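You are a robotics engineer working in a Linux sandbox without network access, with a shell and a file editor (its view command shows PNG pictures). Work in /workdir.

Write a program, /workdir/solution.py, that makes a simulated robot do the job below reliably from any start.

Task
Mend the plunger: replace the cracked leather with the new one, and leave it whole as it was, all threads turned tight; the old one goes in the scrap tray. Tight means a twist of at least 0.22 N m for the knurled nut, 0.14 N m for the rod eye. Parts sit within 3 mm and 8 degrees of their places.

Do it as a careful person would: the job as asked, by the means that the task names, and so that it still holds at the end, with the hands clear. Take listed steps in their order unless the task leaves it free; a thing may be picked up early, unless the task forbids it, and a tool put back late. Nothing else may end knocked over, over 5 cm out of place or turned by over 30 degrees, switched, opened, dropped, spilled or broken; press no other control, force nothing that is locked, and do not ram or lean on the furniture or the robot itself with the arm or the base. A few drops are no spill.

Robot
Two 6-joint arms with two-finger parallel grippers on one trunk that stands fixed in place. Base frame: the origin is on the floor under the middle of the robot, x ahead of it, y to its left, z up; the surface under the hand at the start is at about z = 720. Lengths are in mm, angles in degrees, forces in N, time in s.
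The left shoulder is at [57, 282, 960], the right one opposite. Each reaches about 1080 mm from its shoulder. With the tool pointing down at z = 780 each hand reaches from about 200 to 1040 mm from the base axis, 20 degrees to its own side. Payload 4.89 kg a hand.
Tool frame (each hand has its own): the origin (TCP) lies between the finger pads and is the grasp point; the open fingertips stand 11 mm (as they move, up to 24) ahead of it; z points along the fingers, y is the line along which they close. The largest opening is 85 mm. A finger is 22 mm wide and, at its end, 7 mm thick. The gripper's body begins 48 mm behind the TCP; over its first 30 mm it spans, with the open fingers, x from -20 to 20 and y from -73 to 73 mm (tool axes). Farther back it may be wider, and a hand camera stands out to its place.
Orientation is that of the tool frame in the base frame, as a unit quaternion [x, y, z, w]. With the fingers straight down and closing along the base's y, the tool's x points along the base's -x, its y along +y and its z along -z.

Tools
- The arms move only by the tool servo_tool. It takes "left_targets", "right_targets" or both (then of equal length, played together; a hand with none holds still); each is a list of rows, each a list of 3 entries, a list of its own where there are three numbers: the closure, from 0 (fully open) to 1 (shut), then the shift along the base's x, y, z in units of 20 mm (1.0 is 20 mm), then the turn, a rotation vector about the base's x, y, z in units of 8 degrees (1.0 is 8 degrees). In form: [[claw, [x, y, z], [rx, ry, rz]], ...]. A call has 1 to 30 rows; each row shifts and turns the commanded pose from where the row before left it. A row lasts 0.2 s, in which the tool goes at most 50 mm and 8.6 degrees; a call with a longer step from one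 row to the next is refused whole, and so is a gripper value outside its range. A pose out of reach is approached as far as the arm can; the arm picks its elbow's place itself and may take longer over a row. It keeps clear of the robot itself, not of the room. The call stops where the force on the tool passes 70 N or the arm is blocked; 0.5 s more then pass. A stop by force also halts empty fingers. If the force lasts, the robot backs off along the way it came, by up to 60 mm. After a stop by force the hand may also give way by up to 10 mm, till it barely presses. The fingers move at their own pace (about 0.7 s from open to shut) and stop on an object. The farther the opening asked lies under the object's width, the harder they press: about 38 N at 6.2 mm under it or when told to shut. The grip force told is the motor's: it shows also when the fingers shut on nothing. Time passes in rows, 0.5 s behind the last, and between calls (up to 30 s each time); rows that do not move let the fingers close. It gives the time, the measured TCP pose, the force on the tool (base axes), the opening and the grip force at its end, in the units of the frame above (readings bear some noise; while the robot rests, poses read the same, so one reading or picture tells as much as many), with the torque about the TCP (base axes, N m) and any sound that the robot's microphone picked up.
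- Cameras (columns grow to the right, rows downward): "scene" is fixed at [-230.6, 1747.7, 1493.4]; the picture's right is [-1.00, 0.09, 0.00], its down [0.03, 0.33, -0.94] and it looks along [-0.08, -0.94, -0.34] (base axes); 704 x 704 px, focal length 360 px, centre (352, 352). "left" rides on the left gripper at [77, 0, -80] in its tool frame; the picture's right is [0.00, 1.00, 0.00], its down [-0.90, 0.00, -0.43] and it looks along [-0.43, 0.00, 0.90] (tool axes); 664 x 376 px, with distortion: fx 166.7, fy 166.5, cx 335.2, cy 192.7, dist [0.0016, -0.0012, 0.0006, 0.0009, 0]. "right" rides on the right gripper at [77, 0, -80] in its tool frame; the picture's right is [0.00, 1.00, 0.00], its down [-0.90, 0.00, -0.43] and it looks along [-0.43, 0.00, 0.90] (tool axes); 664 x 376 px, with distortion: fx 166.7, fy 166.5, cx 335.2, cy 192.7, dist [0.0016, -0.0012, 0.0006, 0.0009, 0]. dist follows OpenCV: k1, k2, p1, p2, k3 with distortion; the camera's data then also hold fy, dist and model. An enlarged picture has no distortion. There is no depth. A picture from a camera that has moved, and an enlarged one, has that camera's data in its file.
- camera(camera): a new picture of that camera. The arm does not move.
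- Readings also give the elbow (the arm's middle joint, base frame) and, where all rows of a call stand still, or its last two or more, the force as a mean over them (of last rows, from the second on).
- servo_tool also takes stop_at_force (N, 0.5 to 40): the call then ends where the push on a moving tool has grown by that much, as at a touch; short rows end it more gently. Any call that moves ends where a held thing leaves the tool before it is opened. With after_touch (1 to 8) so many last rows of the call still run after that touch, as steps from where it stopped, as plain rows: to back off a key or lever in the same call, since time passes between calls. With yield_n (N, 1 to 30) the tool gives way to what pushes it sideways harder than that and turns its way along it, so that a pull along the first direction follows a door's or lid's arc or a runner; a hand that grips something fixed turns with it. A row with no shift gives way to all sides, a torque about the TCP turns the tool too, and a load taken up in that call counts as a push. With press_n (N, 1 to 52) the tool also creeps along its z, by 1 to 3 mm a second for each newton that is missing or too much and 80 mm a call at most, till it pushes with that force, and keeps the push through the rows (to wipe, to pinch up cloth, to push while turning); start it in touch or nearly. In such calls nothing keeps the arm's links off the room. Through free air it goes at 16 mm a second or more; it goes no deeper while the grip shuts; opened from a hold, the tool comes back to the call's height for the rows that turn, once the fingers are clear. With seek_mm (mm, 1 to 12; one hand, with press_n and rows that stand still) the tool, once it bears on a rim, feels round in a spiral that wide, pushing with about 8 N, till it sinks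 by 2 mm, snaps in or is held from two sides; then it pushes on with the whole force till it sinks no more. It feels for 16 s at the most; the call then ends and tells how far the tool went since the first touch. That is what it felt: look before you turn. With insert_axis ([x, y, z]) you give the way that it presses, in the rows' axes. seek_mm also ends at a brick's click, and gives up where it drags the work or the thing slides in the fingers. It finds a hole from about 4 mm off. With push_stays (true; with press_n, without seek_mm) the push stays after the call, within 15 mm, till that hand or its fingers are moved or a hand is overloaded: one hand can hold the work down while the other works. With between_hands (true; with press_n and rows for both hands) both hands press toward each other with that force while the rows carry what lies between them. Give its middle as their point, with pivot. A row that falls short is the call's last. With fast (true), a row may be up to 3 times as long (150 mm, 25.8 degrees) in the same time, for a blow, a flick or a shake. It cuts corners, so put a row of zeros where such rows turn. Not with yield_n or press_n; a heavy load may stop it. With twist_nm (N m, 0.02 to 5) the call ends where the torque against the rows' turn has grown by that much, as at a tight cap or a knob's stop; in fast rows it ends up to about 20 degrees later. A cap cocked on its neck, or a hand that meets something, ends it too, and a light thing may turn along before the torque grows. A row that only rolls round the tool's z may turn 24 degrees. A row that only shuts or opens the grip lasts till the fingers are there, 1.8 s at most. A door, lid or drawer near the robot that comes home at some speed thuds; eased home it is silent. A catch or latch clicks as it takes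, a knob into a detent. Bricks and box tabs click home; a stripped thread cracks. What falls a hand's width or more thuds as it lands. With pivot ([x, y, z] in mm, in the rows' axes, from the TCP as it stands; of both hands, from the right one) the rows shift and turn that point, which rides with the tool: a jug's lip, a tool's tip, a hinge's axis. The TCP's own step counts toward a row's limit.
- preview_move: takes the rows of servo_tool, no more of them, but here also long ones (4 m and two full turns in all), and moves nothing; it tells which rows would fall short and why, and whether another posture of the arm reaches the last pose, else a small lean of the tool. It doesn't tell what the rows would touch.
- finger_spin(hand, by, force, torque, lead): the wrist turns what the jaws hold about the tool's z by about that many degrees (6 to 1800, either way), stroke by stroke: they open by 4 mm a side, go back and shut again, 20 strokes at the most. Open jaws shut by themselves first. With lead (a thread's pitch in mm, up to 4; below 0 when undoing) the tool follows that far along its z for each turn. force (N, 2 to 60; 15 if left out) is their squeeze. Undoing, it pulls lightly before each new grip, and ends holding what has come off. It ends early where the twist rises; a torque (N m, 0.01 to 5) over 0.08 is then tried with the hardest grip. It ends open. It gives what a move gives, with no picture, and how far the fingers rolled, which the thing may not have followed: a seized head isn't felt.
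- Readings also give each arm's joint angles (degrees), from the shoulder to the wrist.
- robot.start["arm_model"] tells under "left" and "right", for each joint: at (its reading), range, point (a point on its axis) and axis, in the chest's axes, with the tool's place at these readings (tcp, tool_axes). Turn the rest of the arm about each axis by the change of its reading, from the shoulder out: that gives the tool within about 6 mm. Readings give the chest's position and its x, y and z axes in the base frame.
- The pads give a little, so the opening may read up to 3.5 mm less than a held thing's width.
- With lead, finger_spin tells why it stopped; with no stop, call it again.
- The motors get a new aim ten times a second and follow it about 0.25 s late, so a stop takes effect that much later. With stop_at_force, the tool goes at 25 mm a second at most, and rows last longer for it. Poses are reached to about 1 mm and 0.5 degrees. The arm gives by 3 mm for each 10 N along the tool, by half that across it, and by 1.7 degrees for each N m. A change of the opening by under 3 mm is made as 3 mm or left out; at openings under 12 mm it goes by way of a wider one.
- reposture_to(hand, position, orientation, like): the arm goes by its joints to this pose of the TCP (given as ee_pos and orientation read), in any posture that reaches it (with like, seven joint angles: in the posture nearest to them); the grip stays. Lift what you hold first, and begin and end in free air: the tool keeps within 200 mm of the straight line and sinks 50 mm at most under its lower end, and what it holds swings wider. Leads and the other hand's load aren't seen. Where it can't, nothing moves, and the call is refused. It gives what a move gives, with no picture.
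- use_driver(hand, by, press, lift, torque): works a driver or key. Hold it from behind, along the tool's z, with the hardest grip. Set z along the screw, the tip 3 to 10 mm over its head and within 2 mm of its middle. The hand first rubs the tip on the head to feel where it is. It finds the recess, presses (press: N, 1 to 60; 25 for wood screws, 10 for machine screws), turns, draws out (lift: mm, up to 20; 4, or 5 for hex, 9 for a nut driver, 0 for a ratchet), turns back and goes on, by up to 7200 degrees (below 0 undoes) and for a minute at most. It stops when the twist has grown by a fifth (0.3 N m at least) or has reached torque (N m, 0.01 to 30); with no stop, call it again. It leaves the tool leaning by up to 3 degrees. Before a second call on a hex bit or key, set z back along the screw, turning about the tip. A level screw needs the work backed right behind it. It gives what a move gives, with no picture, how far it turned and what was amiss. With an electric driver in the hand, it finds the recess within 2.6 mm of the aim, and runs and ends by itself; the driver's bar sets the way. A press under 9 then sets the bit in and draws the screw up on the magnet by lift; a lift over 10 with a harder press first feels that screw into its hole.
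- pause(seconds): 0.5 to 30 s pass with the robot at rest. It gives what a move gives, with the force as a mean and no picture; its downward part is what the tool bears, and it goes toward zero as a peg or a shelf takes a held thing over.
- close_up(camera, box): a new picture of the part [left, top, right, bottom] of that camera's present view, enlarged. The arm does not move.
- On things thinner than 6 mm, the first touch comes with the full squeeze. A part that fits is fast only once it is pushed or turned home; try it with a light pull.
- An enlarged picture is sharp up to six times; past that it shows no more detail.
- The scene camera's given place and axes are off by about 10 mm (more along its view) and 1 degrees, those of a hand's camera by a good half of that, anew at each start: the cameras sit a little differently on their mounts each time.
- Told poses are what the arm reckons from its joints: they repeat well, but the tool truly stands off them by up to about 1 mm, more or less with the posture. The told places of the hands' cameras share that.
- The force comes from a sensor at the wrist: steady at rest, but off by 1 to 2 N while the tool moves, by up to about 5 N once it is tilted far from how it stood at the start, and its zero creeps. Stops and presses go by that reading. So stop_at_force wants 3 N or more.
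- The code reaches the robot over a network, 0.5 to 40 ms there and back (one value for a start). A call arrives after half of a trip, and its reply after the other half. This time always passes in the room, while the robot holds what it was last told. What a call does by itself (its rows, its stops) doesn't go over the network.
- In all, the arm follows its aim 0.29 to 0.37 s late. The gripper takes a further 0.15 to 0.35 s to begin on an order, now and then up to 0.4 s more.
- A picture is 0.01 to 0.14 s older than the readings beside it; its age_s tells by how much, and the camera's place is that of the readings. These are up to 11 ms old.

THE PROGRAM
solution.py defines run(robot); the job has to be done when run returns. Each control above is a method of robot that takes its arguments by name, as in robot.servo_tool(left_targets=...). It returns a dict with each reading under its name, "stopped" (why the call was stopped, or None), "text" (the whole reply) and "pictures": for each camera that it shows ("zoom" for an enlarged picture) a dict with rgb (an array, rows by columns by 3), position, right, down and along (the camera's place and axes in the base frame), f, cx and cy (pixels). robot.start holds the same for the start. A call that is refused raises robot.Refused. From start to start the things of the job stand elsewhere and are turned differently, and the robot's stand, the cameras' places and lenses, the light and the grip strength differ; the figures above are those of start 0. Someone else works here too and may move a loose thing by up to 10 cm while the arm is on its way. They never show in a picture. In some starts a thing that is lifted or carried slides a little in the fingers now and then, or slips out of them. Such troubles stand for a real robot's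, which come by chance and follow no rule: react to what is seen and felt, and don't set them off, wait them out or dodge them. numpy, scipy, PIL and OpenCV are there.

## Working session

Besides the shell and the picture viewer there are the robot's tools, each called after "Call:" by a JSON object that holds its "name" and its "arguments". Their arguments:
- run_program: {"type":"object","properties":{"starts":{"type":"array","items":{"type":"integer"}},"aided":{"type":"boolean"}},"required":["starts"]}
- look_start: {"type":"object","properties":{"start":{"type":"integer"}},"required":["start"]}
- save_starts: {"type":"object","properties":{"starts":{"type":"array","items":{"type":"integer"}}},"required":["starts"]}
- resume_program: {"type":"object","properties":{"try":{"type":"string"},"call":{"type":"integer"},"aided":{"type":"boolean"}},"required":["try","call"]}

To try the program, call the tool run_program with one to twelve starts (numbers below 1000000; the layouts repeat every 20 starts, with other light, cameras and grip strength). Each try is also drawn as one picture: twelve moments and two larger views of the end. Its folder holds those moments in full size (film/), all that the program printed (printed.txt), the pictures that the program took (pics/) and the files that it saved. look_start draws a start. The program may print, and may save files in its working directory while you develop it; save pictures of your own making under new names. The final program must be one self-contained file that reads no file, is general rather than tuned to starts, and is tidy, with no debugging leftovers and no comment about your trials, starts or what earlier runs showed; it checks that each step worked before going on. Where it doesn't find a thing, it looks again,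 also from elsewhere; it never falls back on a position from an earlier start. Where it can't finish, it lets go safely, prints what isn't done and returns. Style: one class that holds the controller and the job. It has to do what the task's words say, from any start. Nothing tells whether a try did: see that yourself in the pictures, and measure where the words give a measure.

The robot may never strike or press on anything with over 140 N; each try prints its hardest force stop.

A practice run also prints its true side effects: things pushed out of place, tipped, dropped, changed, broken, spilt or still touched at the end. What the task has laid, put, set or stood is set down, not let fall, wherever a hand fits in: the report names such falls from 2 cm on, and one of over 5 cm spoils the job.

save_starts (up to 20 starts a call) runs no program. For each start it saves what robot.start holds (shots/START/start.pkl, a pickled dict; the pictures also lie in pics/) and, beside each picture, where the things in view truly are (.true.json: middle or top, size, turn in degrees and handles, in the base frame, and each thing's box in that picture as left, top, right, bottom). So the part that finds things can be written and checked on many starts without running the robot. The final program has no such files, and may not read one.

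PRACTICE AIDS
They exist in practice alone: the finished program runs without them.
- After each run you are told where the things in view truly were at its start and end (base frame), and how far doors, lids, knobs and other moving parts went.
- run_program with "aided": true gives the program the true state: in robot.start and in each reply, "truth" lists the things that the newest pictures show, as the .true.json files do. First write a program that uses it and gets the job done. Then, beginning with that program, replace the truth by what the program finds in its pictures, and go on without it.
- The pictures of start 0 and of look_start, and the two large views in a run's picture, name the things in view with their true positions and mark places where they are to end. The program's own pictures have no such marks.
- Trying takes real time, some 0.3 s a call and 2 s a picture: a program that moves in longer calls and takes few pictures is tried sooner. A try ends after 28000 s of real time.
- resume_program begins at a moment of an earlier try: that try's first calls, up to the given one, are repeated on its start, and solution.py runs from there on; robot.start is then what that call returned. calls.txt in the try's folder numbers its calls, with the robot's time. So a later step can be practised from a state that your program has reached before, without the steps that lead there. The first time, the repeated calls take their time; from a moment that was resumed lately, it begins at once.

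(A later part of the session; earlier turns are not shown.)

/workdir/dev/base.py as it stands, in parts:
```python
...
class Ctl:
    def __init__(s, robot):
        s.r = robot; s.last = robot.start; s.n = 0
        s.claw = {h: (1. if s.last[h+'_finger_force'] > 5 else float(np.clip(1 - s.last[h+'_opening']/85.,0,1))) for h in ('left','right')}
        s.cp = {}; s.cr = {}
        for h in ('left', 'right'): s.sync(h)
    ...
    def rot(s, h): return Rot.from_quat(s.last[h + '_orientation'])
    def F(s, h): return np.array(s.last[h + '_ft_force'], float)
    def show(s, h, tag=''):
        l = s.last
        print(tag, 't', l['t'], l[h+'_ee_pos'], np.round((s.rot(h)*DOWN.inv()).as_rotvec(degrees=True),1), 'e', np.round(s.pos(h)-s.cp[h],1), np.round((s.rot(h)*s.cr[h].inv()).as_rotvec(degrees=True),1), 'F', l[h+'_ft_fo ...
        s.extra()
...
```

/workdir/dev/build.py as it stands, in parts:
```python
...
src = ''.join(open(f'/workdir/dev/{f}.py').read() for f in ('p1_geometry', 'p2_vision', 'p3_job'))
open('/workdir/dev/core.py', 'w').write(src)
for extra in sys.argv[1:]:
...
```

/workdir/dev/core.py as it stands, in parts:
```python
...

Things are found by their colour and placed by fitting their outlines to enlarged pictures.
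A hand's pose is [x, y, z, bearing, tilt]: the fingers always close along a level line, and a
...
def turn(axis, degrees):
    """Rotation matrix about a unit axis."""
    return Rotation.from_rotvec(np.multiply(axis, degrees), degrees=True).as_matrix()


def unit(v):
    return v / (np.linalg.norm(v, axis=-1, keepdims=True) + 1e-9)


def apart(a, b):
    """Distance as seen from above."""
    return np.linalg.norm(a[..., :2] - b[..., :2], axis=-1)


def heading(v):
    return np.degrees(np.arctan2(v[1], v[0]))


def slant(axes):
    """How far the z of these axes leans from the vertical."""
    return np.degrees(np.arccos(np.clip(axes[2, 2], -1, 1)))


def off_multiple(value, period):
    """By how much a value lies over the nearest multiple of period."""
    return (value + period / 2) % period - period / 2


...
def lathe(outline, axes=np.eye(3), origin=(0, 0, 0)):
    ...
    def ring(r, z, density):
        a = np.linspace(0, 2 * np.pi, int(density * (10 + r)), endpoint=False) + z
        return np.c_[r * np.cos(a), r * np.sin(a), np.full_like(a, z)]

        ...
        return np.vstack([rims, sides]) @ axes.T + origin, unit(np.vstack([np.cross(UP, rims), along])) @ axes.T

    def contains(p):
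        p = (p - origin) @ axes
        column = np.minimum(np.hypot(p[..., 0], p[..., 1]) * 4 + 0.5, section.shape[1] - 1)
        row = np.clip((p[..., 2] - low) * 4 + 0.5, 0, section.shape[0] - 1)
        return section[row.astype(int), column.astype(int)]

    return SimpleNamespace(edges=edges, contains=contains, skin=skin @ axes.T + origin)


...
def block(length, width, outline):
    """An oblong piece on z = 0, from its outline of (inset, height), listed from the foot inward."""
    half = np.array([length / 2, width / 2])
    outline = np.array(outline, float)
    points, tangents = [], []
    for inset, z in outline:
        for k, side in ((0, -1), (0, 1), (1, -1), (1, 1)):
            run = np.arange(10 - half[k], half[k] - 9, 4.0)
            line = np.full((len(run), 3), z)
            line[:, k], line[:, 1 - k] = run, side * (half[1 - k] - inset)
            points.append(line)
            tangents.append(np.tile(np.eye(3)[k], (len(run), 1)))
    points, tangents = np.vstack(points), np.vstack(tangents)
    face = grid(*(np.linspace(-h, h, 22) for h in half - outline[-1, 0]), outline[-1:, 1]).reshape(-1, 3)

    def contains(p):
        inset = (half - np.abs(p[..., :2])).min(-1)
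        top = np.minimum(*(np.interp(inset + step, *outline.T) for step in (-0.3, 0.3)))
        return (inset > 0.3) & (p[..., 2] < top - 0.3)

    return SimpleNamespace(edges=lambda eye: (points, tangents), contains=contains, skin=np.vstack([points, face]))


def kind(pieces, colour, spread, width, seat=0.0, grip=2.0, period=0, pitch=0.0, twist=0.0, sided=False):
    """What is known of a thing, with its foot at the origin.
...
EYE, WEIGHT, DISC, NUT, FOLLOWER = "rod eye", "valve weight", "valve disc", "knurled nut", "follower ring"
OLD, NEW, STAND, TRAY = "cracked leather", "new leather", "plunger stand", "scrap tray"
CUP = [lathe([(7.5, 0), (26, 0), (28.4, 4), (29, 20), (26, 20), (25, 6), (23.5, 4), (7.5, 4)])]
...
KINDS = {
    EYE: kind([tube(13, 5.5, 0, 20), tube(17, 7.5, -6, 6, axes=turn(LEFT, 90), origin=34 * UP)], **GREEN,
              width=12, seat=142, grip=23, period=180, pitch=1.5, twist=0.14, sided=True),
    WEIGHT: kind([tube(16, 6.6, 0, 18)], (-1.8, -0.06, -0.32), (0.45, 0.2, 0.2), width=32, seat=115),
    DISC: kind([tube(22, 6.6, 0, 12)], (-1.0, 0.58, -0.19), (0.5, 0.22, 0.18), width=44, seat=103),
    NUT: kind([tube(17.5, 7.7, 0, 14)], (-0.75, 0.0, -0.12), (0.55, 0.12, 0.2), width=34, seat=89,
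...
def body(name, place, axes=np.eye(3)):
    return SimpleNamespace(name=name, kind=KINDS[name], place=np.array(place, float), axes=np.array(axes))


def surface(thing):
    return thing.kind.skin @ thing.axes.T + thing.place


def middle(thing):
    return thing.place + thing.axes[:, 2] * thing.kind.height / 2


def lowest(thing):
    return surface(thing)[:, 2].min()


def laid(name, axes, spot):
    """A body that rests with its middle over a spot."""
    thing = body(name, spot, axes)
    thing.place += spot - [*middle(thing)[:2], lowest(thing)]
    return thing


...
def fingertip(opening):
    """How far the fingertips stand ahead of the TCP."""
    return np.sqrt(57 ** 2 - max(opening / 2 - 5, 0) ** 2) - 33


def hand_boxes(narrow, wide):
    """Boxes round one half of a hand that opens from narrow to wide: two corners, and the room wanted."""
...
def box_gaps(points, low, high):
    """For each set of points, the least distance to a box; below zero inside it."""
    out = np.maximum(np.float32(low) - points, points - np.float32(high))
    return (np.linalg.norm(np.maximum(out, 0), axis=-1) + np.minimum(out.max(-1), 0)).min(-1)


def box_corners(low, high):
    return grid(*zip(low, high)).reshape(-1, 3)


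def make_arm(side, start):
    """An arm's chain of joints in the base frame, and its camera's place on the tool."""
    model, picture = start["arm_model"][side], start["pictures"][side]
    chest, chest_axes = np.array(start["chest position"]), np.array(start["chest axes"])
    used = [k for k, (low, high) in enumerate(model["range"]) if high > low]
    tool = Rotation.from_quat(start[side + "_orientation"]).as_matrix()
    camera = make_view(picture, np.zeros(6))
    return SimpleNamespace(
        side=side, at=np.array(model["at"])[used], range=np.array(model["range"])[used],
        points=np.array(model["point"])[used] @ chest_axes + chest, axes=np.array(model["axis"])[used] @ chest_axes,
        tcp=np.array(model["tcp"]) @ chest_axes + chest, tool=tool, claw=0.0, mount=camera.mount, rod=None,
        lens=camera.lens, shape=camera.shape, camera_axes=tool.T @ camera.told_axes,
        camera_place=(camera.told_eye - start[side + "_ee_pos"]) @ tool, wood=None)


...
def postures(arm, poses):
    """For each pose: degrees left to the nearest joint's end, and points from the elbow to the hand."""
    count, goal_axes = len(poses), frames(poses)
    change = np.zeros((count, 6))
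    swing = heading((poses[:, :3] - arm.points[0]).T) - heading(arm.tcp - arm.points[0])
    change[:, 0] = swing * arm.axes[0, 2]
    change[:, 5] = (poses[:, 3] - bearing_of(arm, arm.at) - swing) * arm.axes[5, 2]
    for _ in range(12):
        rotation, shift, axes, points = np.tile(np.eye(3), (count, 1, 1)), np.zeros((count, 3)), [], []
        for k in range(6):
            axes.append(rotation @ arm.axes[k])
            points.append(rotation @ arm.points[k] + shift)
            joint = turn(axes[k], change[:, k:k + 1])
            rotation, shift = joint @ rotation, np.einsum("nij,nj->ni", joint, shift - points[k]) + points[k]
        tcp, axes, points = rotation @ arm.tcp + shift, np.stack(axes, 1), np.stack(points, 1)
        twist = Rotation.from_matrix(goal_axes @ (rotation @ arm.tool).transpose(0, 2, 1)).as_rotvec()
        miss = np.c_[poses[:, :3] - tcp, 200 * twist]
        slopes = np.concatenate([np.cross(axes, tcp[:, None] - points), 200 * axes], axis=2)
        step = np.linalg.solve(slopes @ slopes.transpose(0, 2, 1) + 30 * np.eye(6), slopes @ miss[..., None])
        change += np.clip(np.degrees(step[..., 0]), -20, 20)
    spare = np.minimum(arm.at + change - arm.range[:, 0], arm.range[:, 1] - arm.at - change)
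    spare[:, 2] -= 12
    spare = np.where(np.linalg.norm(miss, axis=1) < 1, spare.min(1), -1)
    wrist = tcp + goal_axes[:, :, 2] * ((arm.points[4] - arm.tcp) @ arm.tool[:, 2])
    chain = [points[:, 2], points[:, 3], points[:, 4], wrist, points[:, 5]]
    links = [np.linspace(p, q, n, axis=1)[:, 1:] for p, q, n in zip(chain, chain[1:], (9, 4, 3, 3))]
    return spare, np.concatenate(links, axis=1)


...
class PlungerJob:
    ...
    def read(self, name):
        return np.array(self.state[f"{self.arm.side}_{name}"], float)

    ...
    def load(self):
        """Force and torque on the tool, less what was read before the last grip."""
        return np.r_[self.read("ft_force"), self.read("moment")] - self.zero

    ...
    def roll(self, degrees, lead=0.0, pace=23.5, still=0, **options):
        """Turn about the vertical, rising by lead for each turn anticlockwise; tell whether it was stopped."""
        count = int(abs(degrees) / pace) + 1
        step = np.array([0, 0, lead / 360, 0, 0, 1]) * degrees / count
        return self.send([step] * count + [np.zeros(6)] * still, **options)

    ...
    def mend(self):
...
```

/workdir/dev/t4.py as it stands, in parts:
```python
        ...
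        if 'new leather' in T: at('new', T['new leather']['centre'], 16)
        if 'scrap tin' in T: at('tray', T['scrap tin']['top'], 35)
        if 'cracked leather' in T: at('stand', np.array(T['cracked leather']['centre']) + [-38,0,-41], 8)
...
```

```bash
cd /workdir && wc -l dev/p?_*.py && cat > dev/mock.py <<'E'
"""Crude offline stand-in for the robot: only for finding logic errors."""
import pickle, json, sys, re, types, numpy as np, cv2
from scipy.spatial.transform import Rotation as Rot
src = open('/workdir/dev/core.py').read()
src = src.replace("return SimpleNamespace(edges=edges, contains=contains,", "return SimpleNamespace(mesh=('l', outline, axes, origin), edges=edges, contains=contains,")
src = src.replace("return SimpleNamespace(edges=lambda eye:", "return SimpleNamespace(mesh=('b', outline, half, 0), edges=lambda eye:")
src = src.replace("    wrist = tcp +", "    postures.joints = arm.at + change\n    wrist = tcp +")
C = types.ModuleType('core'); exec(compile(src, 'core.py', 'exec'), C.__dict__)
UP = C.UP; WOOD = np.array([4.86, .31, .45])
def rgb_of(t):
    m, a, b = t; g = m + (b - a) / 3
    return np.exp([g + a, g, g - b]) - 12
def quads(piece):
    k, o, a, org = piece.mesh; Q = []
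    for p, q in zip(o, np.roll(o, -1, 0)):
        n = int(np.linalg.norm(q - p) / 6) + 1
        for u, v in zip(np.linspace(p, q, n + 1), np.linspace(p, q, n + 1)[1:]):
            if k == 'l':
                t = np.linspace(0, 2 * np.pi, 33); ring = lambda w: np.c_[w[0] * np.cos(t), w[0] * np.sin(t), np.full(33, w[1])] @ a.T + org
                A, B = ring(u), ring(v); Q += list(np.stack([A[:-1], A[1:], B[1:], B[:-1]], 1))
            elif q is not o[0] and not np.allclose(q, o[0]):
                c = np.array([[1, 1], [-1, 1], [-1, -1], [1, -1], [1, 1]]); ring = lambda w: np.c_[c * (a - w[0]), np.full(5, w[1])]
                A, B = ring(u), ring(v); Q += list(np.stack([A[:-1], A[1:], B[1:], B[:-1]], 1))
    if k == 'b': Q.append(np.c_[np.array([[1, 1], [-1, 1], [-1, -1], [1, -1]]) * (a - o[-1, 0]), np.full(4, o[-1, 1])])
    return np.array(Q)
MESH = {n: [quads(p) for p in k.pieces] for n, k in C.KINDS.items()}
class Refused(Exception): pass
class Fake:
    Refused = Refused
    def __init__(s, start, seed=0, slip=0., move=0.):
        s.rng = np.random.default_rng(seed); s.slip, s.mv = slip, move
        d = pickle.load(open(f'/workdir/shots/{start}/start.pkl', 'rb')); T = {}
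        for c in ('left', 'right', 'scene'):
            for t in json.load(open(f'/workdir/shots/{start}/pics/000_{c}.true.json'))['things']: T[t['name']] = t
        S = np.r_[T['cracked leather']['centre'][:2], 720.]; yaw = T['cracked leather']['yaw']; s.S = S
        s.th = {C.STAND: C.body(C.STAND, S, C.turn(UP, yaw + 90))}
        for n in (C.OLD, *C.ABOVE_LEATHER): s.th[n] = C.body(n, S + UP * C.KINDS[n].seat, C.turn(UP, yaw + 90))
        s.th[C.NEW] = C.body(C.NEW, np.r_[T['new leather']['centre'][:2], 730.]); s.board = s.th[C.NEW].place.copy()
        s.th[C.TRAY] = C.body(C.TRAY, np.r_[T['scrap tin']['top'][:2], 720.], C.turn(UP, T['scrap tin']['yaw']))
        sg = -np.sign(yaw); s.leaf = S + sg * np.array([250, -310, 0]); s.sg = sg
        s.thread = {C.EYE: 0., C.NUT: 0.}
        s.arms = {h: C.make_arm(h, d) for h in ('left', 'right')}
        s.p = {h: np.array(d[h + '_ee_pos']) for h in s.arms}; s.R = {h: Rot.from_quat(d[h + '_orientation']).as_matrix() for h in s.arms}
        s.az = {h: 0. for h in s.arms}; s.op = {h: 85. for h in s.arms}; s.held = {h: None for h in s.arms}
        s.F = {h: np.zeros(6) for h in s.arms}; s.t = 0; s.calls = 0; s.pics = 0; s.wind = 0; s.events = []
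        s.mount = {h: np.r_[s.rng.normal(0, 3.5, 3), s.rng.normal(0, .008, 3)] for h in s.arms}
        s.start = dict(d, **s.reply()); s.start['pictures'] = {h: s.camera(h)['pictures'][h] for h in s.arms}
    def pose(s, h): R = s.R[h]; return np.r_[s.p[h], s.az[h], np.degrees(np.arctan2(R[2, 0], -R[2, 2]))]
    def reply(s, stopped=None):
        r = dict(stopped=stopped, text='', t=round(s.t, 1))
        for h in s.arms:
            spare, _ = C.postures(s.arms[h], s.pose(h)[None]); q = C.postures.joints[0]
            if spare[0] < -0.5: s.note('OUT OF REACH', h, s.pose(h).round(), q.round())
            r.update({h + '_ee_pos': s.p[h].round(1).tolist(), h + '_orientation': Rot.from_matrix(s.R[h]).as_quat().round(4).tolist(), h + '_opening': s.op[h],
                      h + '_ft_force': s.F[h][:3].tolist(), h + '_moment': s.F[h][3:].tolist(), h + '_joint angles': np.insert(q, 2, 0).tolist(), h + '_finger_force': 0})
        return r
    def note(s, *a): s.events.append(a); print('   [mock %.0f]' % s.t, *a)
    def floor(s, t):
        if C.apart(t.place, s.S) < 4 and C.slant(t.axes) < 8 and t.place[2] > 760:
            if t.name in s.thread: return t.place[2]
            return 720 + t.kind.seat + 6 * t.kind.pitch
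        m = C.middle(t)
        if C.apart(m, s.S) < 22: return 874
        on = lambda n: np.all(np.abs((m - s.th[n].place) @ s.th[n].axes)[:2] < C.KINDS[n].skin.max(0)[:2])
        return 720 + max(24 * on(C.STAND), 4 * on(C.TRAY), 10 * (C.apart(m, s.board) < 55))
    def drop(s, t, slip):
        fall = C.lowest(t) - s.floor(t)
        if fall > 3 and not slip: s.note('FALL', t.name, round(fall, 1))
        if C.apart(t.place, s.S) < 4 and C.lowest(t) > 760 and C.slant(t.axes) < 8: t.place[2] -= fall; return
        axes, spot = t.axes, C.middle(t)
        if fall > 60:
            axes = C.turn(UP, s.rng.uniform(0, 360)) @ C.turn(C.LEFT, s.rng.choice([0, 90, 180 if t.name in (C.NEW, C.OLD) else 90]))
            for k in range(100):
                spot = C.middle(t) + s.rng.normal(0, 20 + k, 3); e = np.abs(spot - s.S)[:2] - [55, 65]
                if (e.max() > t.kind.size or (e.max() < -8 and C.apart(spot, s.S) > 20 + t.kind.size)) and all(o is t or o.name == C.STAND or o.place[2] > 760 or C.apart(spot, C.middle(o)) > o.kind.size + t.kind.size for o in s.th.values()): break
        n = C.laid(t.name, axes, np.r_[spot[:2], 720]); t.place, t.axes = n.place, n.axes; t.place[2] += s.floor(t) - 720
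        if slip: s.note('SLIP', t.name, 'to', C.middle(t).round(), 'slant', round(C.slant(t.axes)))
    def servo_tool(s, left_targets=None, right_targets=None, stop_at_force=None, twist_nm=None, pivot=None, **kw):
        h = 'left' if left_targets else 'right'; rows = left_targets or right_targets; s.calls += 1; s.t += .5
        assert 1 <= len(rows) <= 30; json.dumps([rows, pivot]); m0 = s.F[h][5]
        for claw, d, w in rows:
            d, w = np.array(d) * 20, np.array(w) * 8; s.t += max(.2, np.linalg.norm(d) / 25 if stop_at_force else 0)
            pure = np.linalg.norm(np.cross(w, s.R[h][:, 2])) < .4 and np.linalg.norm(d) < 1
            if np.linalg.norm(d) > 50 or np.linalg.norm(w) > (24 if pure else 8.6): raise Refused('row too long %s %s' % (d, w))
            want = 85 * (1 - claw); H = s.held[h]
            if abs(want - s.op[h]) > 3 and not (H and want < s.op[h]) and not np.any(d) and not np.any(w): s.t += .9
            if H and want > s.op[h]:
                s.held[h] = None; s.F[h][:] = 0; s.wind = 0; t = H[0]; H = None
                if t.name not in s.thread: s.drop(t, False)
            if not H:
                if want < s.op[h] - 1:
                    for t in s.th.values():
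                        L = (C.surface(t) - s.p[h]) @ s.R[h]; tip = C.fingertip(min(t.kind.width, 60))
                        L = L[(np.abs(L[:, 0]) < 11) & (L[:, 2] < tip - 1) & (L[:, 2] > tip - 38) & (np.abs(L[:, 1]) < s.op[h] / 2)]
                        if t.kind.seat and len(L) > 8 and np.ptp(L[:, 1]) > want:
                            if t.name == C.EYE and C.slant(t.axes) < 10:
                                a = C.off_multiple(C.heading(s.R[h][:, 1]) - C.heading(t.axes[:, 0]), 180); t.axes = C.turn(UP, a) @ t.axes
                                if t.name in s.thread: s.thread[t.name] += a
                                want = 12.
                            else: want = round(float(np.ptp(L[:, 1])), 1)
                            if t.name not in s.thread: t.place = t.place - s.R[h][:, 1] * ((C.middle(t) - s.p[h]) @ s.R[h][:, 1])
                            H = s.held[h] = [t, (t.place - s.p[h]) @ s.R[h], s.R[h].T @ t.axes]; break
                s.op[h] = want
            Q = C.turn(w, 1); old = s.p[h].copy()
            if pivot is not None: pv = np.array(pivot); d = d + pv - Q @ pv; pivot = Q @ pv
            s.p[h] = s.p[h] + d; s.R[h] = Q @ s.R[h]; s.az[h] += C.off_multiple(C.heading(s.R[h][:, 1]) - 90 - s.az[h], 360)
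            if H:
                t = H[0]; goal = s.p[h] + s.R[h] @ H[1]; k = t.kind
                if t.name not in s.thread and k.pitch and C.apart(goal, s.S) < 3.5 and goal[2] < 720 + k.seat + 6 * k.pitch + .01 and goal[2] > 790 and w[2] < -1: s.thread[t.name] = 2160.
                if t.name in s.thread:
                    a = s.thread[t.name] + w[2] - s.wind; s.wind = max(-a, 0); s.thread[t.name] = a = max(a, 0)
                    t.place = s.S + UP * (k.seat + a / 360 * k.pitch); t.axes = s.R[h] @ H[2]
                    s.F[h][2] = 2.3 * (t.place[2] - goal[2]); s.F[h][5] = (max(1 - a / 20, 0) * k.twist / .6 + .2 * s.wind + .02) if w[2] <= 0 else 0
                    if a > 2160: del s.thread[t.name]
                    if twist_nm and w[2] < 0 and s.F[h][5] - m0 > twist_nm: return s.reply('torque grew')
                    continue
                t.place, t.axes = goal, s.R[h] @ H[2]; pen = s.floor(t) - C.lowest(t); s.F[h][2] = 2.3 * max(pen, 0) - .8
                if pen > 0:
                    if stop_at_force and d[2] < 0: s.p[h][2] += pen; t.place[2] += pen; s.F[h][2] = 0; return s.reply('force')
                    if pen > 4: s.note('RAM', t.name, pen, t.place.round())
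                    t.place[2] += pen
                elif pen < -15 and s.rng.random() < s.slip * np.linalg.norm(d) / 300:
                    s.held[h] = None; s.op[h] = 0; s.drop(t, True); return s.reply('the held thing left the tool')
            elif s.mv and s.rng.random() < s.mv * np.linalg.norm(d) / 1000:
                loose = [t for t in s.th.values() if t.name != C.STAND and t.place[2] < 740 and t.name != C.OLD and (t.name != C.TRAY or s.th[C.OLD].place[2] > 760)]
                if loose:
                    t = min(loose, key=lambda t: C.apart(t.place, s.p[h]))
                    for _ in range(30):
                        q = t.place + np.r_[s.rng.uniform(-70, 70, 2), 0]
                        if np.linalg.norm(q - s.p[h]) > 100 and q[0] > 400 and all(o is t or o.place[2] > 760 or C.apart(q, o.place) > min(o.kind.size, 90) + t.kind.size + 10 for o in s.th.values()) and not np.all(np.abs(q - s.leaf)[:2] < np.array([100, 210]) + t.kind.size):
                            t.place = q
                            if t.name != C.TRAY: t.place[2] += s.floor(t) - C.lowest(t)
                            s.note('MOVED', t.name, q.round()); break
            for t in s.th.values():
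                if H and t is H[0] or np.linalg.norm(C.middle(t) - s.p[h]) > 260: continue
                L = (C.surface(t) - s.p[h]) @ s.R[h]; L[:, 1] = np.abs(L[:, 1])
                g = [C.box_gaps(L, lo, hi) for lo, hi, _ in C.hand_boxes(s.op[h], s.op[h])]
                if min(g) < -.3:
                    if stop_at_force and d[2] < 0: s.p[h] = old; s.note('touch', t.name, int(np.argmin(g))); return s.reply('force')
                    s.note('HIT', t.name, np.round(g, 1), s.pose(h).round())
        return s.reply()
    def render(s, h, f, cx, cy):
        a = s.arms[h]; E0, A0 = s.p[h] + s.R[h] @ a.camera_place, s.R[h] @ a.camera_axes
        E, A = E0 + A0 @ s.mount[h][:3], A0 @ Rot.from_rotvec(s.mount[h][3:]).as_matrix(); s.pics += 1
        im = np.zeros((376 * 2, 664 * 2, 3), np.uint8); im[:] = (130, 60, 45)
        def draw(Q, col, sort=True):
            N = C.unit(np.cross(Q[:, 2] - Q[:, 0], Q[:, 3] - Q[:, 1])); P = (Q - E) @ A; sh = .8 + .3 * (N @ [.3, .3, .9])
            ok = (P[..., 2].min(1) > 5) & ((((Q[:, 0] - E) * N).sum(1) < 0) | (not sort))
            U = ((P[..., :2] / np.maximum(P[..., 2:], 1) * f + [cx, cy] + .5) * 2 - .5) * 16; ok &= np.abs(U).max((1, 2)) < 3e6
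            col = np.broadcast_to(col, (len(Q), 3))
            for i in (np.argsort(-np.linalg.norm(P.mean(1), axis=1)) if sort else range(len(Q))):
                if ok[i]: cv2.fillConvexPoly(im, U[i].astype(np.int32), np.clip(col[i] * (sh[i] if sort else 1), 0, 255).tolist(), 8, 4)
        def flat(x0, x1, y0, y1, z, n=1):
            X, Y = np.linspace(x0, x1, n + 1), np.linspace(y0, y1, n + 1)
            return np.array([[[X[i], Y[j], z], [X[i + 1], Y[j], z], [X[i + 1], Y[j + 1], z], [X[i], Y[j + 1], z]] for i in range(n) for j in range(n)])
        draw(flat(330, 1060, s.S[1] - 580, s.S[1] + 580, 720, 20), rgb_of(WOOD), False)
        draw(flat(s.board[0] - 50, s.board[0] + 50, s.board[1] - 50, s.board[1] + 50, 730), rgb_of(WOOD + [.12, 0, 0]), False)
        L = flat(s.leaf[0] - 96, s.leaf[0] + 96, s.leaf[1] - 210, s.leaf[1] + 210, 721, 8); draw(L, (225, 215, 200), False)
        L[..., 2] = 853 + s.sg * (L[..., 0] - s.leaf[0]) * 265 / 193; draw(L, (235, 225, 205), False)
        Qs, cs = [], []
        for t in s.th.values():
            for i, Q in enumerate(MESH[t.name]):
                col = rgb_of(WOOD + (C.KINDS[C.FOLLOWER].colour if t.name == C.STAND and i == 2 else t.kind.colour)); Q = Q @ t.axes.T + t.place
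                if t.kind.pieces[i].mesh[0] == 'b': draw(Q[-1:], col * 1.07, False); draw(Q[:-1], col)
                else: Qs.append(Q); cs.append(np.tile(col, (len(Q), 1)))
        draw(np.concatenate(Qs), np.concatenate(cs))
        for lo, hi, _ in C.hand_boxes(s.op[h], s.op[h])[:3]:
            for sd in (-1, 1):
                P = (C.box_corners(lo, hi) * [1, sd, 1] @ s.R[h].T + s.p[h] - E) @ A
                cv2.fillConvexPoly(im, cv2.convexHull(((P[:, :2] / P[:, 2:] * f + [cx, cy]) * 2).astype(np.int32)), (25, 25, 28))
        im = np.clip(cv2.resize(im, (664, 376), interpolation=cv2.INTER_AREA) + s.rng.normal(0, 1, (376, 664, 3)), 0, 255).astype(np.uint8)
        return dict(rgb=im, position=E0, right=A0[:, 0], down=A0[:, 1], along=A0[:, 2], f=f, cx=cx, cy=cy)
    def camera(s, camera):
        K = s.arms[camera].lens; return dict(pictures={camera: s.render(camera, K[0, 0], K[0, 2], K[1, 2])})
    def close_up(s, camera, box):
        K = s.arms[camera].lens; l, t, r, b = box; assert r > l and b > t; k = min(6, 664 / (r - l), 376 / (b - t))
        return dict(pictures=dict(zoom=s.render(camera, K[0, 0] * k, 332 + (K[0, 2] - (l + r) / 2) * k, 188 + (K[1, 2] - (t + b) / 2) * k)))
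    def verdict(s):
        ok = all(C.apart(s.th[n].place, s.S) < 3 and abs(s.th[n].place[2] - 720 - C.KINDS[n].seat) < 2 and C.slant(s.th[n].axes) < 8 for n in (C.NEW, *C.ABOVE_LEATHER))
        ok &= all(s.thread.get(n, 99) < 3 for n in (C.EYE, C.NUT)) and C.apart(C.middle(s.th[C.OLD]), s.th[C.TRAY].place) < 40
        return 'ok' if ok else 'FAILED', 't', round(s.t), 'calls', s.calls, 'pics', s.pics, 'ring', round(C.heading(s.th[C.EYE].axes[:, 0]))
if __name__ == '__main__':
    import time, os
    a = sys.argv[1:]; slip = float(os.environ.get('SLIP', 0)); mv = float(os.environ.get('MOVE', 0))
    class J(C.PlungerJob):
        def plan(s, name, goal):
            p = super().plan(name, goal)
            if os.environ.get('V'): print('%5.0f plan' % s.robot.t, name, goal, p and (p.arm.side, round(p.cost, 2), round(p.bearing), p.angle, p.tilt))
            return p
        def match(s, views, guess, reach):
            r = super().match(views, guess, reach)
            if os.environ.get('V') == '2': print('      match', guess.name, round(r, 2), (guess.place - s.robot.th[guess.name].place).round(1), round(C.slant(guess.axes)))
            return r
    for n in a:
        t0 = time.time(); r = Fake(int(n) % 20, int(n), slip, mv); j = J(r); j.mend(); print('START', n, *r.verdict(), 'real', round(time.time() - t0), flush=True)
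E
V=1 timeout 570 python3 dev/mock.py 0 2>&1 | tail -40
```

```text
  267 dev/p1_geometry.py
  203 dev/p2_vision.py
  744 dev/p3_job.py
 1214 total
   26 plan rod eye bench ('right', np.float64(-0.04), -90, 0, np.int64(0))
  125 plan valve weight bench ('right', np.float64(0.6), 0, 0, np.int64(0))
  148 plan valve disc bench ('right', np.float64(0.14), 0, 0, np.int64(0))
  171 plan knurled nut bench None
  171 plan knurled nut bench None
Giving up: no hand can get at the knurled nut. Not done: knurled nut to the bench; follower ring to the bench; cracked leather to the scrap tray; new leather to the rod; follower ring to the rod; knurled nut to the rod; valve disc to the rod; valve weight to the rod; rod eye to the rod
START 0 FAILED t 175 calls 95 pics 36 ring -90 real 22
```

```bash
cd /workdir && ls dev && cat dev/p1_geometry.py
```

```text
base.py
brief.py
build.py
core.py
mech.py
mock.py
mont.py
p1_geometry.py
p2_vision.py
p3_job.py
shapes.py
t1.py
t2.py
t3.py
t4.py
util.py
vis.py
"""Mend the pump plunger: take it apart, change its leather and screw it together again.

Things are found by their colour and placed by fitting their outlines to enlarged pictures.
A hand's pose is [x, y, z, bearing, tilt]: the fingers always close along a level line, and a
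tilt above zero puts the camera on top. Lengths are in mm, angles in degrees.
A step that goes wrong raises InterruptedError and is begun again with a fresh look;
RuntimeError ends the job.
"""
from types import SimpleNamespace

import cv2
import numpy as np
from scipy.spatial import cKDTree
from scipy.spatial.transform import Rotation

AHEAD, LEFT, UP = np.eye(3)


def turn(axis, degrees):
    """Rotation matrix about a unit axis."""
    return Rotation.from_rotvec(np.multiply(axis, degrees), degrees=True).as_matrix()


def unit(v):
    return v / (np.linalg.norm(v, axis=-1, keepdims=True) + 1e-9)


def apart(a, b):
    """Distance as seen from above."""
    return np.linalg.norm(a[..., :2] - b[..., :2], axis=-1)


def heading(v):
    return np.degrees(np.arctan2(v[1], v[0]))


def slant(axes):
    """How far the z of these axes leans from the vertical."""
    return np.degrees(np.arccos(np.clip(axes[2, 2], -1, 1)))


def off_multiple(value, period):
    """By how much a value lies over the nearest multiple of period."""
    return (value + period / 2) % period - period / 2


def grid(*ranges):
    return np.stack(np.meshgrid(*ranges, indexing="ij"), -1).astype(float)


# ---------------------------------------------------------------- shapes

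def lathe(outline, axes=np.eye(3), origin=(0, 0, 0)):
    """A turned piece, from its outline of (radius, height), listed anticlockwise from the foot."""
    outline = np.array(outline, float)
    low = outline[:, 1].min() - 1
    cells = np.round((outline - [0, low]) * 4).astype(np.int32)
    section = cv2.fillPoly(np.zeros(cells.max(0)[::-1] + 5, np.uint8), [cells], 1)
    section = cv2.erode(section, np.ones((3, 3), np.uint8)) > 0

    def ring(r, z, density):
        a = np.linspace(0, 2 * np.pi, int(density * (10 + r)), endpoint=False) + z
        return np.c_[r * np.cos(a), r * np.sin(a), np.full_like(a, z)]

    rims = np.vstack([ring(r, z, 1.6) for r, z in outline if r > 1])
    skin = np.vstack([ring(*point, 1.0) for p, q in zip(outline, outline[1:])
                      for point in np.linspace(p, q, int(np.linalg.norm(q - p) / 4) + 1, endpoint=False)])
    flanks = np.array([[*point, (q[0] - p[0]) / (q[1] - p[1])]
                       for p, q in zip(outline, outline[1:]) if q[1] - p[1] > 3
                       for point in np.linspace(p, q, int((q[1] - p[1]) / 2) + 2)[1:-1]])

    def edges(eye):
        eye = (eye - origin) @ axes
        r, z, slope = flanks.T
        reach = (r + slope * (eye[2] - z)) / max(np.hypot(*eye[:2]), 1e-6)
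        r, z, slope, reach = (np.tile(v[np.abs(reach) < 1], 2) for v in (r, z, slope, reach))
        a = np.arctan2(eye[1], eye[0]) + np.arccos(reach) * np.repeat([1, -1], len(r) // 2)
        sides = np.c_[r * np.cos(a), r * np.sin(a), z]
        along = np.c_[slope * np.cos(a), slope * np.sin(a), np.ones_like(a)]
        return np.vstack([rims, sides]) @ axes.T + origin, unit(np.vstack([np.cross(UP, rims), along])) @ axes.T

    def contains(p):
        p = (p - origin) @ axes
        column = np.minimum(np.hypot(p[..., 0], p[..., 1]) * 4 + 0.5, section.shape[1] - 1)
        row = np.clip((p[..., 2] - low) * 4 + 0.5, 0, section.shape[0] - 1)
        return section[row.astype(int), column.astype(int)]

    return SimpleNamespace(edges=edges, contains=contains, skin=skin @ axes.T + origin)


def tube(outer, inner, low, high, **frame):
    """A ring with bevelled outer edges."""
    return lathe([(inner, low), (outer - 1, low), (outer, low + 1),
                  (outer, high - 1), (outer - 1, high), (inner, high)], **frame)


def block(length, width, outline):
    """An oblong piece on z = 0, from its outline of (inset, height), listed from the foot inward."""
    half = np.array([length / 2, width / 2])
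    outline = np.array(outline, float)
    points, tangents = [], []
    for inset, z in outline:
        for k, side in ((0, -1), (0, 1), (1, -1), (1, 1)):
            run = np.arange(10 - half[k], half[k] - 9, 4.0)
            line = np.full((len(run), 3), z)
            line[:, k], line[:, 1 - k] = run, side * (half[1 - k] - inset)
            points.append(line)
            tangents.append(np.tile(np.eye(3)[k], (len(run), 1)))
    points, tangents = np.vstack(points), np.vstack(tangents)
    face = grid(*(np.linspace(-h, h, 22) for h in half - outline[-1, 0]), outline[-1:, 1]).reshape(-1, 3)

    def contains(p):
        inset = (half - np.abs(p[..., :2])).min(-1)
        top = np.minimum(*(np.interp(inset + step, *outline.T) for step in (-0.3, 0.3)))
        return (inset > 0.3) & (p[..., 2] < top - 0.3)

    return SimpleNamespace(edges=lambda eye: (points, tangents), contains=contains, skin=np.vstack([points, face]))


def kind(pieces, colour, spread, width, seat=0.0, grip=2.0, period=0, pitch=0.0, twist=0.0, sided=False):
    """What is known of a thing, with its foot at the origin.

    colour, spread: its tone less that of the bench. width: between the fingers.
    seat: its foot's height on the stand. grip: the fingertips' height over its foot.
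    period: the turn after which it looks the same (0 if round). pitch, twist: of its thread.
    sided: whether its top and foot must not be changed over.
    """
    skin = np.vstack([piece.skin for piece in pieces])
    height = skin[:, 2].max()
    return SimpleNamespace(
        pieces=pieces, skin=skin, colour=np.array(colour), spread=np.array(spread), width=width, height=height,
        size=np.linalg.norm(skin - UP * height / 2, axis=1).max(), seat=seat, grip=grip, period=period,
        pitch=pitch, twist=twist, sided=sided)


EYE, WEIGHT, DISC, NUT, FOLLOWER = "rod eye", "valve weight", "valve disc", "knurled nut", "follower ring"
OLD, NEW, STAND, TRAY = "cracked leather", "new leather", "plunger stand", "scrap tray"
CUP = [lathe([(7.5, 0), (26, 0), (28.4, 4), (29, 20), (26, 20), (25, 6), (23.5, 4), (7.5, 4)])]
GREEN = dict(colour=(-0.45, -0.31, -0.24), spread=(0.5, 0.13, 0.15))
KINDS = {
    EYE: kind([tube(13, 5.5, 0, 20), tube(17, 7.5, -6, 6, axes=turn(LEFT, 90), origin=34 * UP)], **GREEN,
              width=12, seat=142, grip=23, period=180, pitch=1.5, twist=0.14, sided=True),
    WEIGHT: kind([tube(16, 6.6, 0, 18)], (-1.8, -0.06, -0.32), (0.45, 0.2, 0.2), width=32, seat=115),
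    DISC: kind([tube(22, 6.6, 0, 12)], (-1.0, 0.58, -0.19), (0.5, 0.22, 0.18), width=44, seat=103),
    NUT: kind([tube(17.5, 7.7, 0, 14)], (-0.75, 0.0, -0.12), (0.55, 0.12, 0.2), width=34, seat=89,
              pitch=2.0, twist=0.22),
    FOLLOWER: kind([tube(23, 7.5, 0, 30)], (-0.45, 0.03, 0.37), (0.55, 0.12, 0.2), width=46, seat=59, grip=17.5),
    OLD: kind(CUP, (-1.5, -0.08, -0.25), (0.55, 0.18, 0.18), width=58, seat=55),
    NEW: kind(CUP, (-0.45, 0.17, 0.23), (0.4, 0.09, 0.14), width=58, seat=55, sided=True),
    STAND: kind([block(110, 130, [(0, 0), (0.01, 21), (3, 24)]), lathe([(0, 24), (17, 24), (15, 46), (0, 46)]),
                 lathe([(0, 49), (21.5, 49), (21.5, 55), (6, 55), (6, 102), (5, 103), (5, 151.5), (2.8, 154), (0, 154)])],
                **GREEN, width=110, period=180),
    TRAY: kind([block(140, 120, [(0, 0), (0.01, 25), (3, 25), (3.01, 4)])], (0.25, -0.22, -0.33), (0.5, 0.12, 0.15),
               width=120, period=180),
}


def body(name, place, axes=np.eye(3)):
    return SimpleNamespace(name=name, kind=KINDS[name], place=np.array(place, float), axes=np.array(axes))


def surface(thing):
    return thing.kind.skin @ thing.axes.T + thing.place


def middle(thing):
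    return thing.place + thing.axes[:, 2] * thing.kind.height / 2


def lowest(thing):
    return surface(thing)[:, 2].min()


def laid(name, axes, spot):
    """A body that rests with its middle over a spot."""
    thing = body(name, spot, axes)
    thing.place += spot - [*middle(thing)[:2], lowest(thing)]
    return thing


def move_rigidly(group, shift, rotation):
    """Shift some bodies as one, and turn them about the foot of the first."""
    pivot = group[0].place
    for thing in group:
        thing.place, thing.axes = pivot + shift + rotation @ (thing.place - pivot), rotation @ thing.axes


# ---------------------------------------------------------------- arms

def frames(poses):
    """The tool's axes at these poses."""
    return Rotation.from_euler("ZY", poses[..., 3:5], degrees=True).as_matrix() * [-1, 1, -1]


def fingertip(opening):
    """How far the fingertips stand ahead of the TCP."""
    return np.sqrt(57 ** 2 - max(opening / 2 - 5, 0) ** 2) - 33


def hand_boxes(narrow, wide):
    """Boxes round one half of a hand that opens from narrow to wide: two corners, and the room wanted."""
    tip = fingertip(narrow)
    return [((-11, narrow / 2, tip - 38), (11, wide / 2 + 8, tip), 7),
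            ((-14, narrow / 2, -48), (14, wide / 2 + 30, tip - 32), 12),
            ((-20, 0, -78), (20, 73, -48), 12),
            ((-40, 0, -150), (40, 42, -78), 18),
            ((40, 0, -115), (95, 25, -70), 18)]


def box_gaps(points, low, high):
    """For each set of points, the least distance to a box; below zero inside it."""
    out = np.maximum(np.float32(low) - points, points - np.float32(high))
    return (np.linalg.norm(np.maximum(out, 0), axis=-1) + np.minimum(out.max(-1), 0)).min(-1)


def box_corners(low, high):
    return grid(*zip(low, high)).reshape(-1, 3)


def make_arm(side, start):
    """An arm's chain of joints in the base frame, and its camera's place on the tool."""
    model, picture = start["arm_model"][side], start["pictures"][side]
    chest, chest_axes = np.array(start["chest position"]), np.array(start["chest axes"])
    used = [k for k, (low, high) in enumerate(model["range"]) if high > low]
    tool = Rotation.from_quat(start[side + "_orientation"]).as_matrix()
    camera = make_view(picture, np.zeros(6))
    return SimpleNamespace(
        side=side, at=np.array(model["at"])[used], range=np.array(model["range"])[used],
        points=np.array(model["point"])[used] @ chest_axes + chest, axes=np.array(model["axis"])[used] @ chest_axes,
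        tcp=np.array(model["tcp"]) @ chest_axes + chest, tool=tool, claw=0.0, mount=camera.mount, rod=None,
        lens=camera.lens, shape=camera.shape, camera_axes=tool.T @ camera.told_axes,
        camera_place=(camera.told_eye - start[side + "_ee_pos"]) @ tool, wood=None)


def bearing_of(arm, joints):
    """The bearing, with its whole turns, that the first and last joint give a hand that points down."""
    return heading(arm.tool[:, 1]) - 90 + (np.array(joints)[[0, -1]] - arm.at[[0, -1]]) @ arm.axes[[0, -1], 2]


def postures(arm, poses):
    """For each pose: degrees left to the nearest joint's end, and points from the elbow to the hand."""
    count, goal_axes = len(poses), frames(poses)
    change = np.zeros((count, 6))
    swing = heading((poses[:, :3] - arm.points[0]).T) - heading(arm.tcp - arm.points[0])
    change[:, 0] = swing * arm.axes[0, 2]
    change[:, 5] = (poses[:, 3] - bearing_of(arm, arm.at) - swing) * arm.axes[5, 2]
    for _ in range(12):
        rotation, shift, axes, points = np.tile(np.eye(3), (count, 1, 1)), np.zeros((count, 3)), [], []
        for k in range(6):
            axes.append(rotation @ arm.axes[k])
            points.append(rotation @ arm.points[k] + shift)
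            joint = turn(axes[k], change[:, k:k + 1])
            rotation, shift = joint @ rotation, np.einsum("nij,nj->ni", joint, shift - points[k]) + points[k]
        tcp, axes, points = rotation @ arm.tcp + shift, np.stack(axes, 1), np.stack(points, 1)
        twist = Rotation.from_matrix(goal_axes @ (rotation @ arm.tool).transpose(0, 2, 1)).as_rotvec()
        miss = np.c_[poses[:, :3] - tcp, 200 * twist]
        slopes = np.concatenate([np.cross(axes, tcp[:, None] - points), 200 * axes], axis=2)
        step = np.linalg.solve(slopes @ slopes.transpose(0, 2, 1) + 30 * np.eye(6), slopes @ miss[..., None])
        change += np.clip(np.degrees(step[..., 0]), -20, 20)
    spare = np.minimum(arm.at + change - arm.range[:, 0], arm.range[:, 1] - arm.at - change)
    spare[:, 2] -= 12
    spare = np.where(np.linalg.norm(miss, axis=1) < 1, spare.min(1), -1)
    wrist = tcp + goal_axes[:, :, 2] * ((arm.points[4] - arm.tcp) @ arm.tool[:, 2])
    chain = [points[:, 2], points[:, 3], points[:, 4], wrist, points[:, 5]]
    links = [np.linspace(p, q, n, axis=1)[:, 1:] for p, q, n in zip(chain, chain[1:], (9, 4, 3, 3))]
    return spare, np.concatenate(links, axis=1)
```

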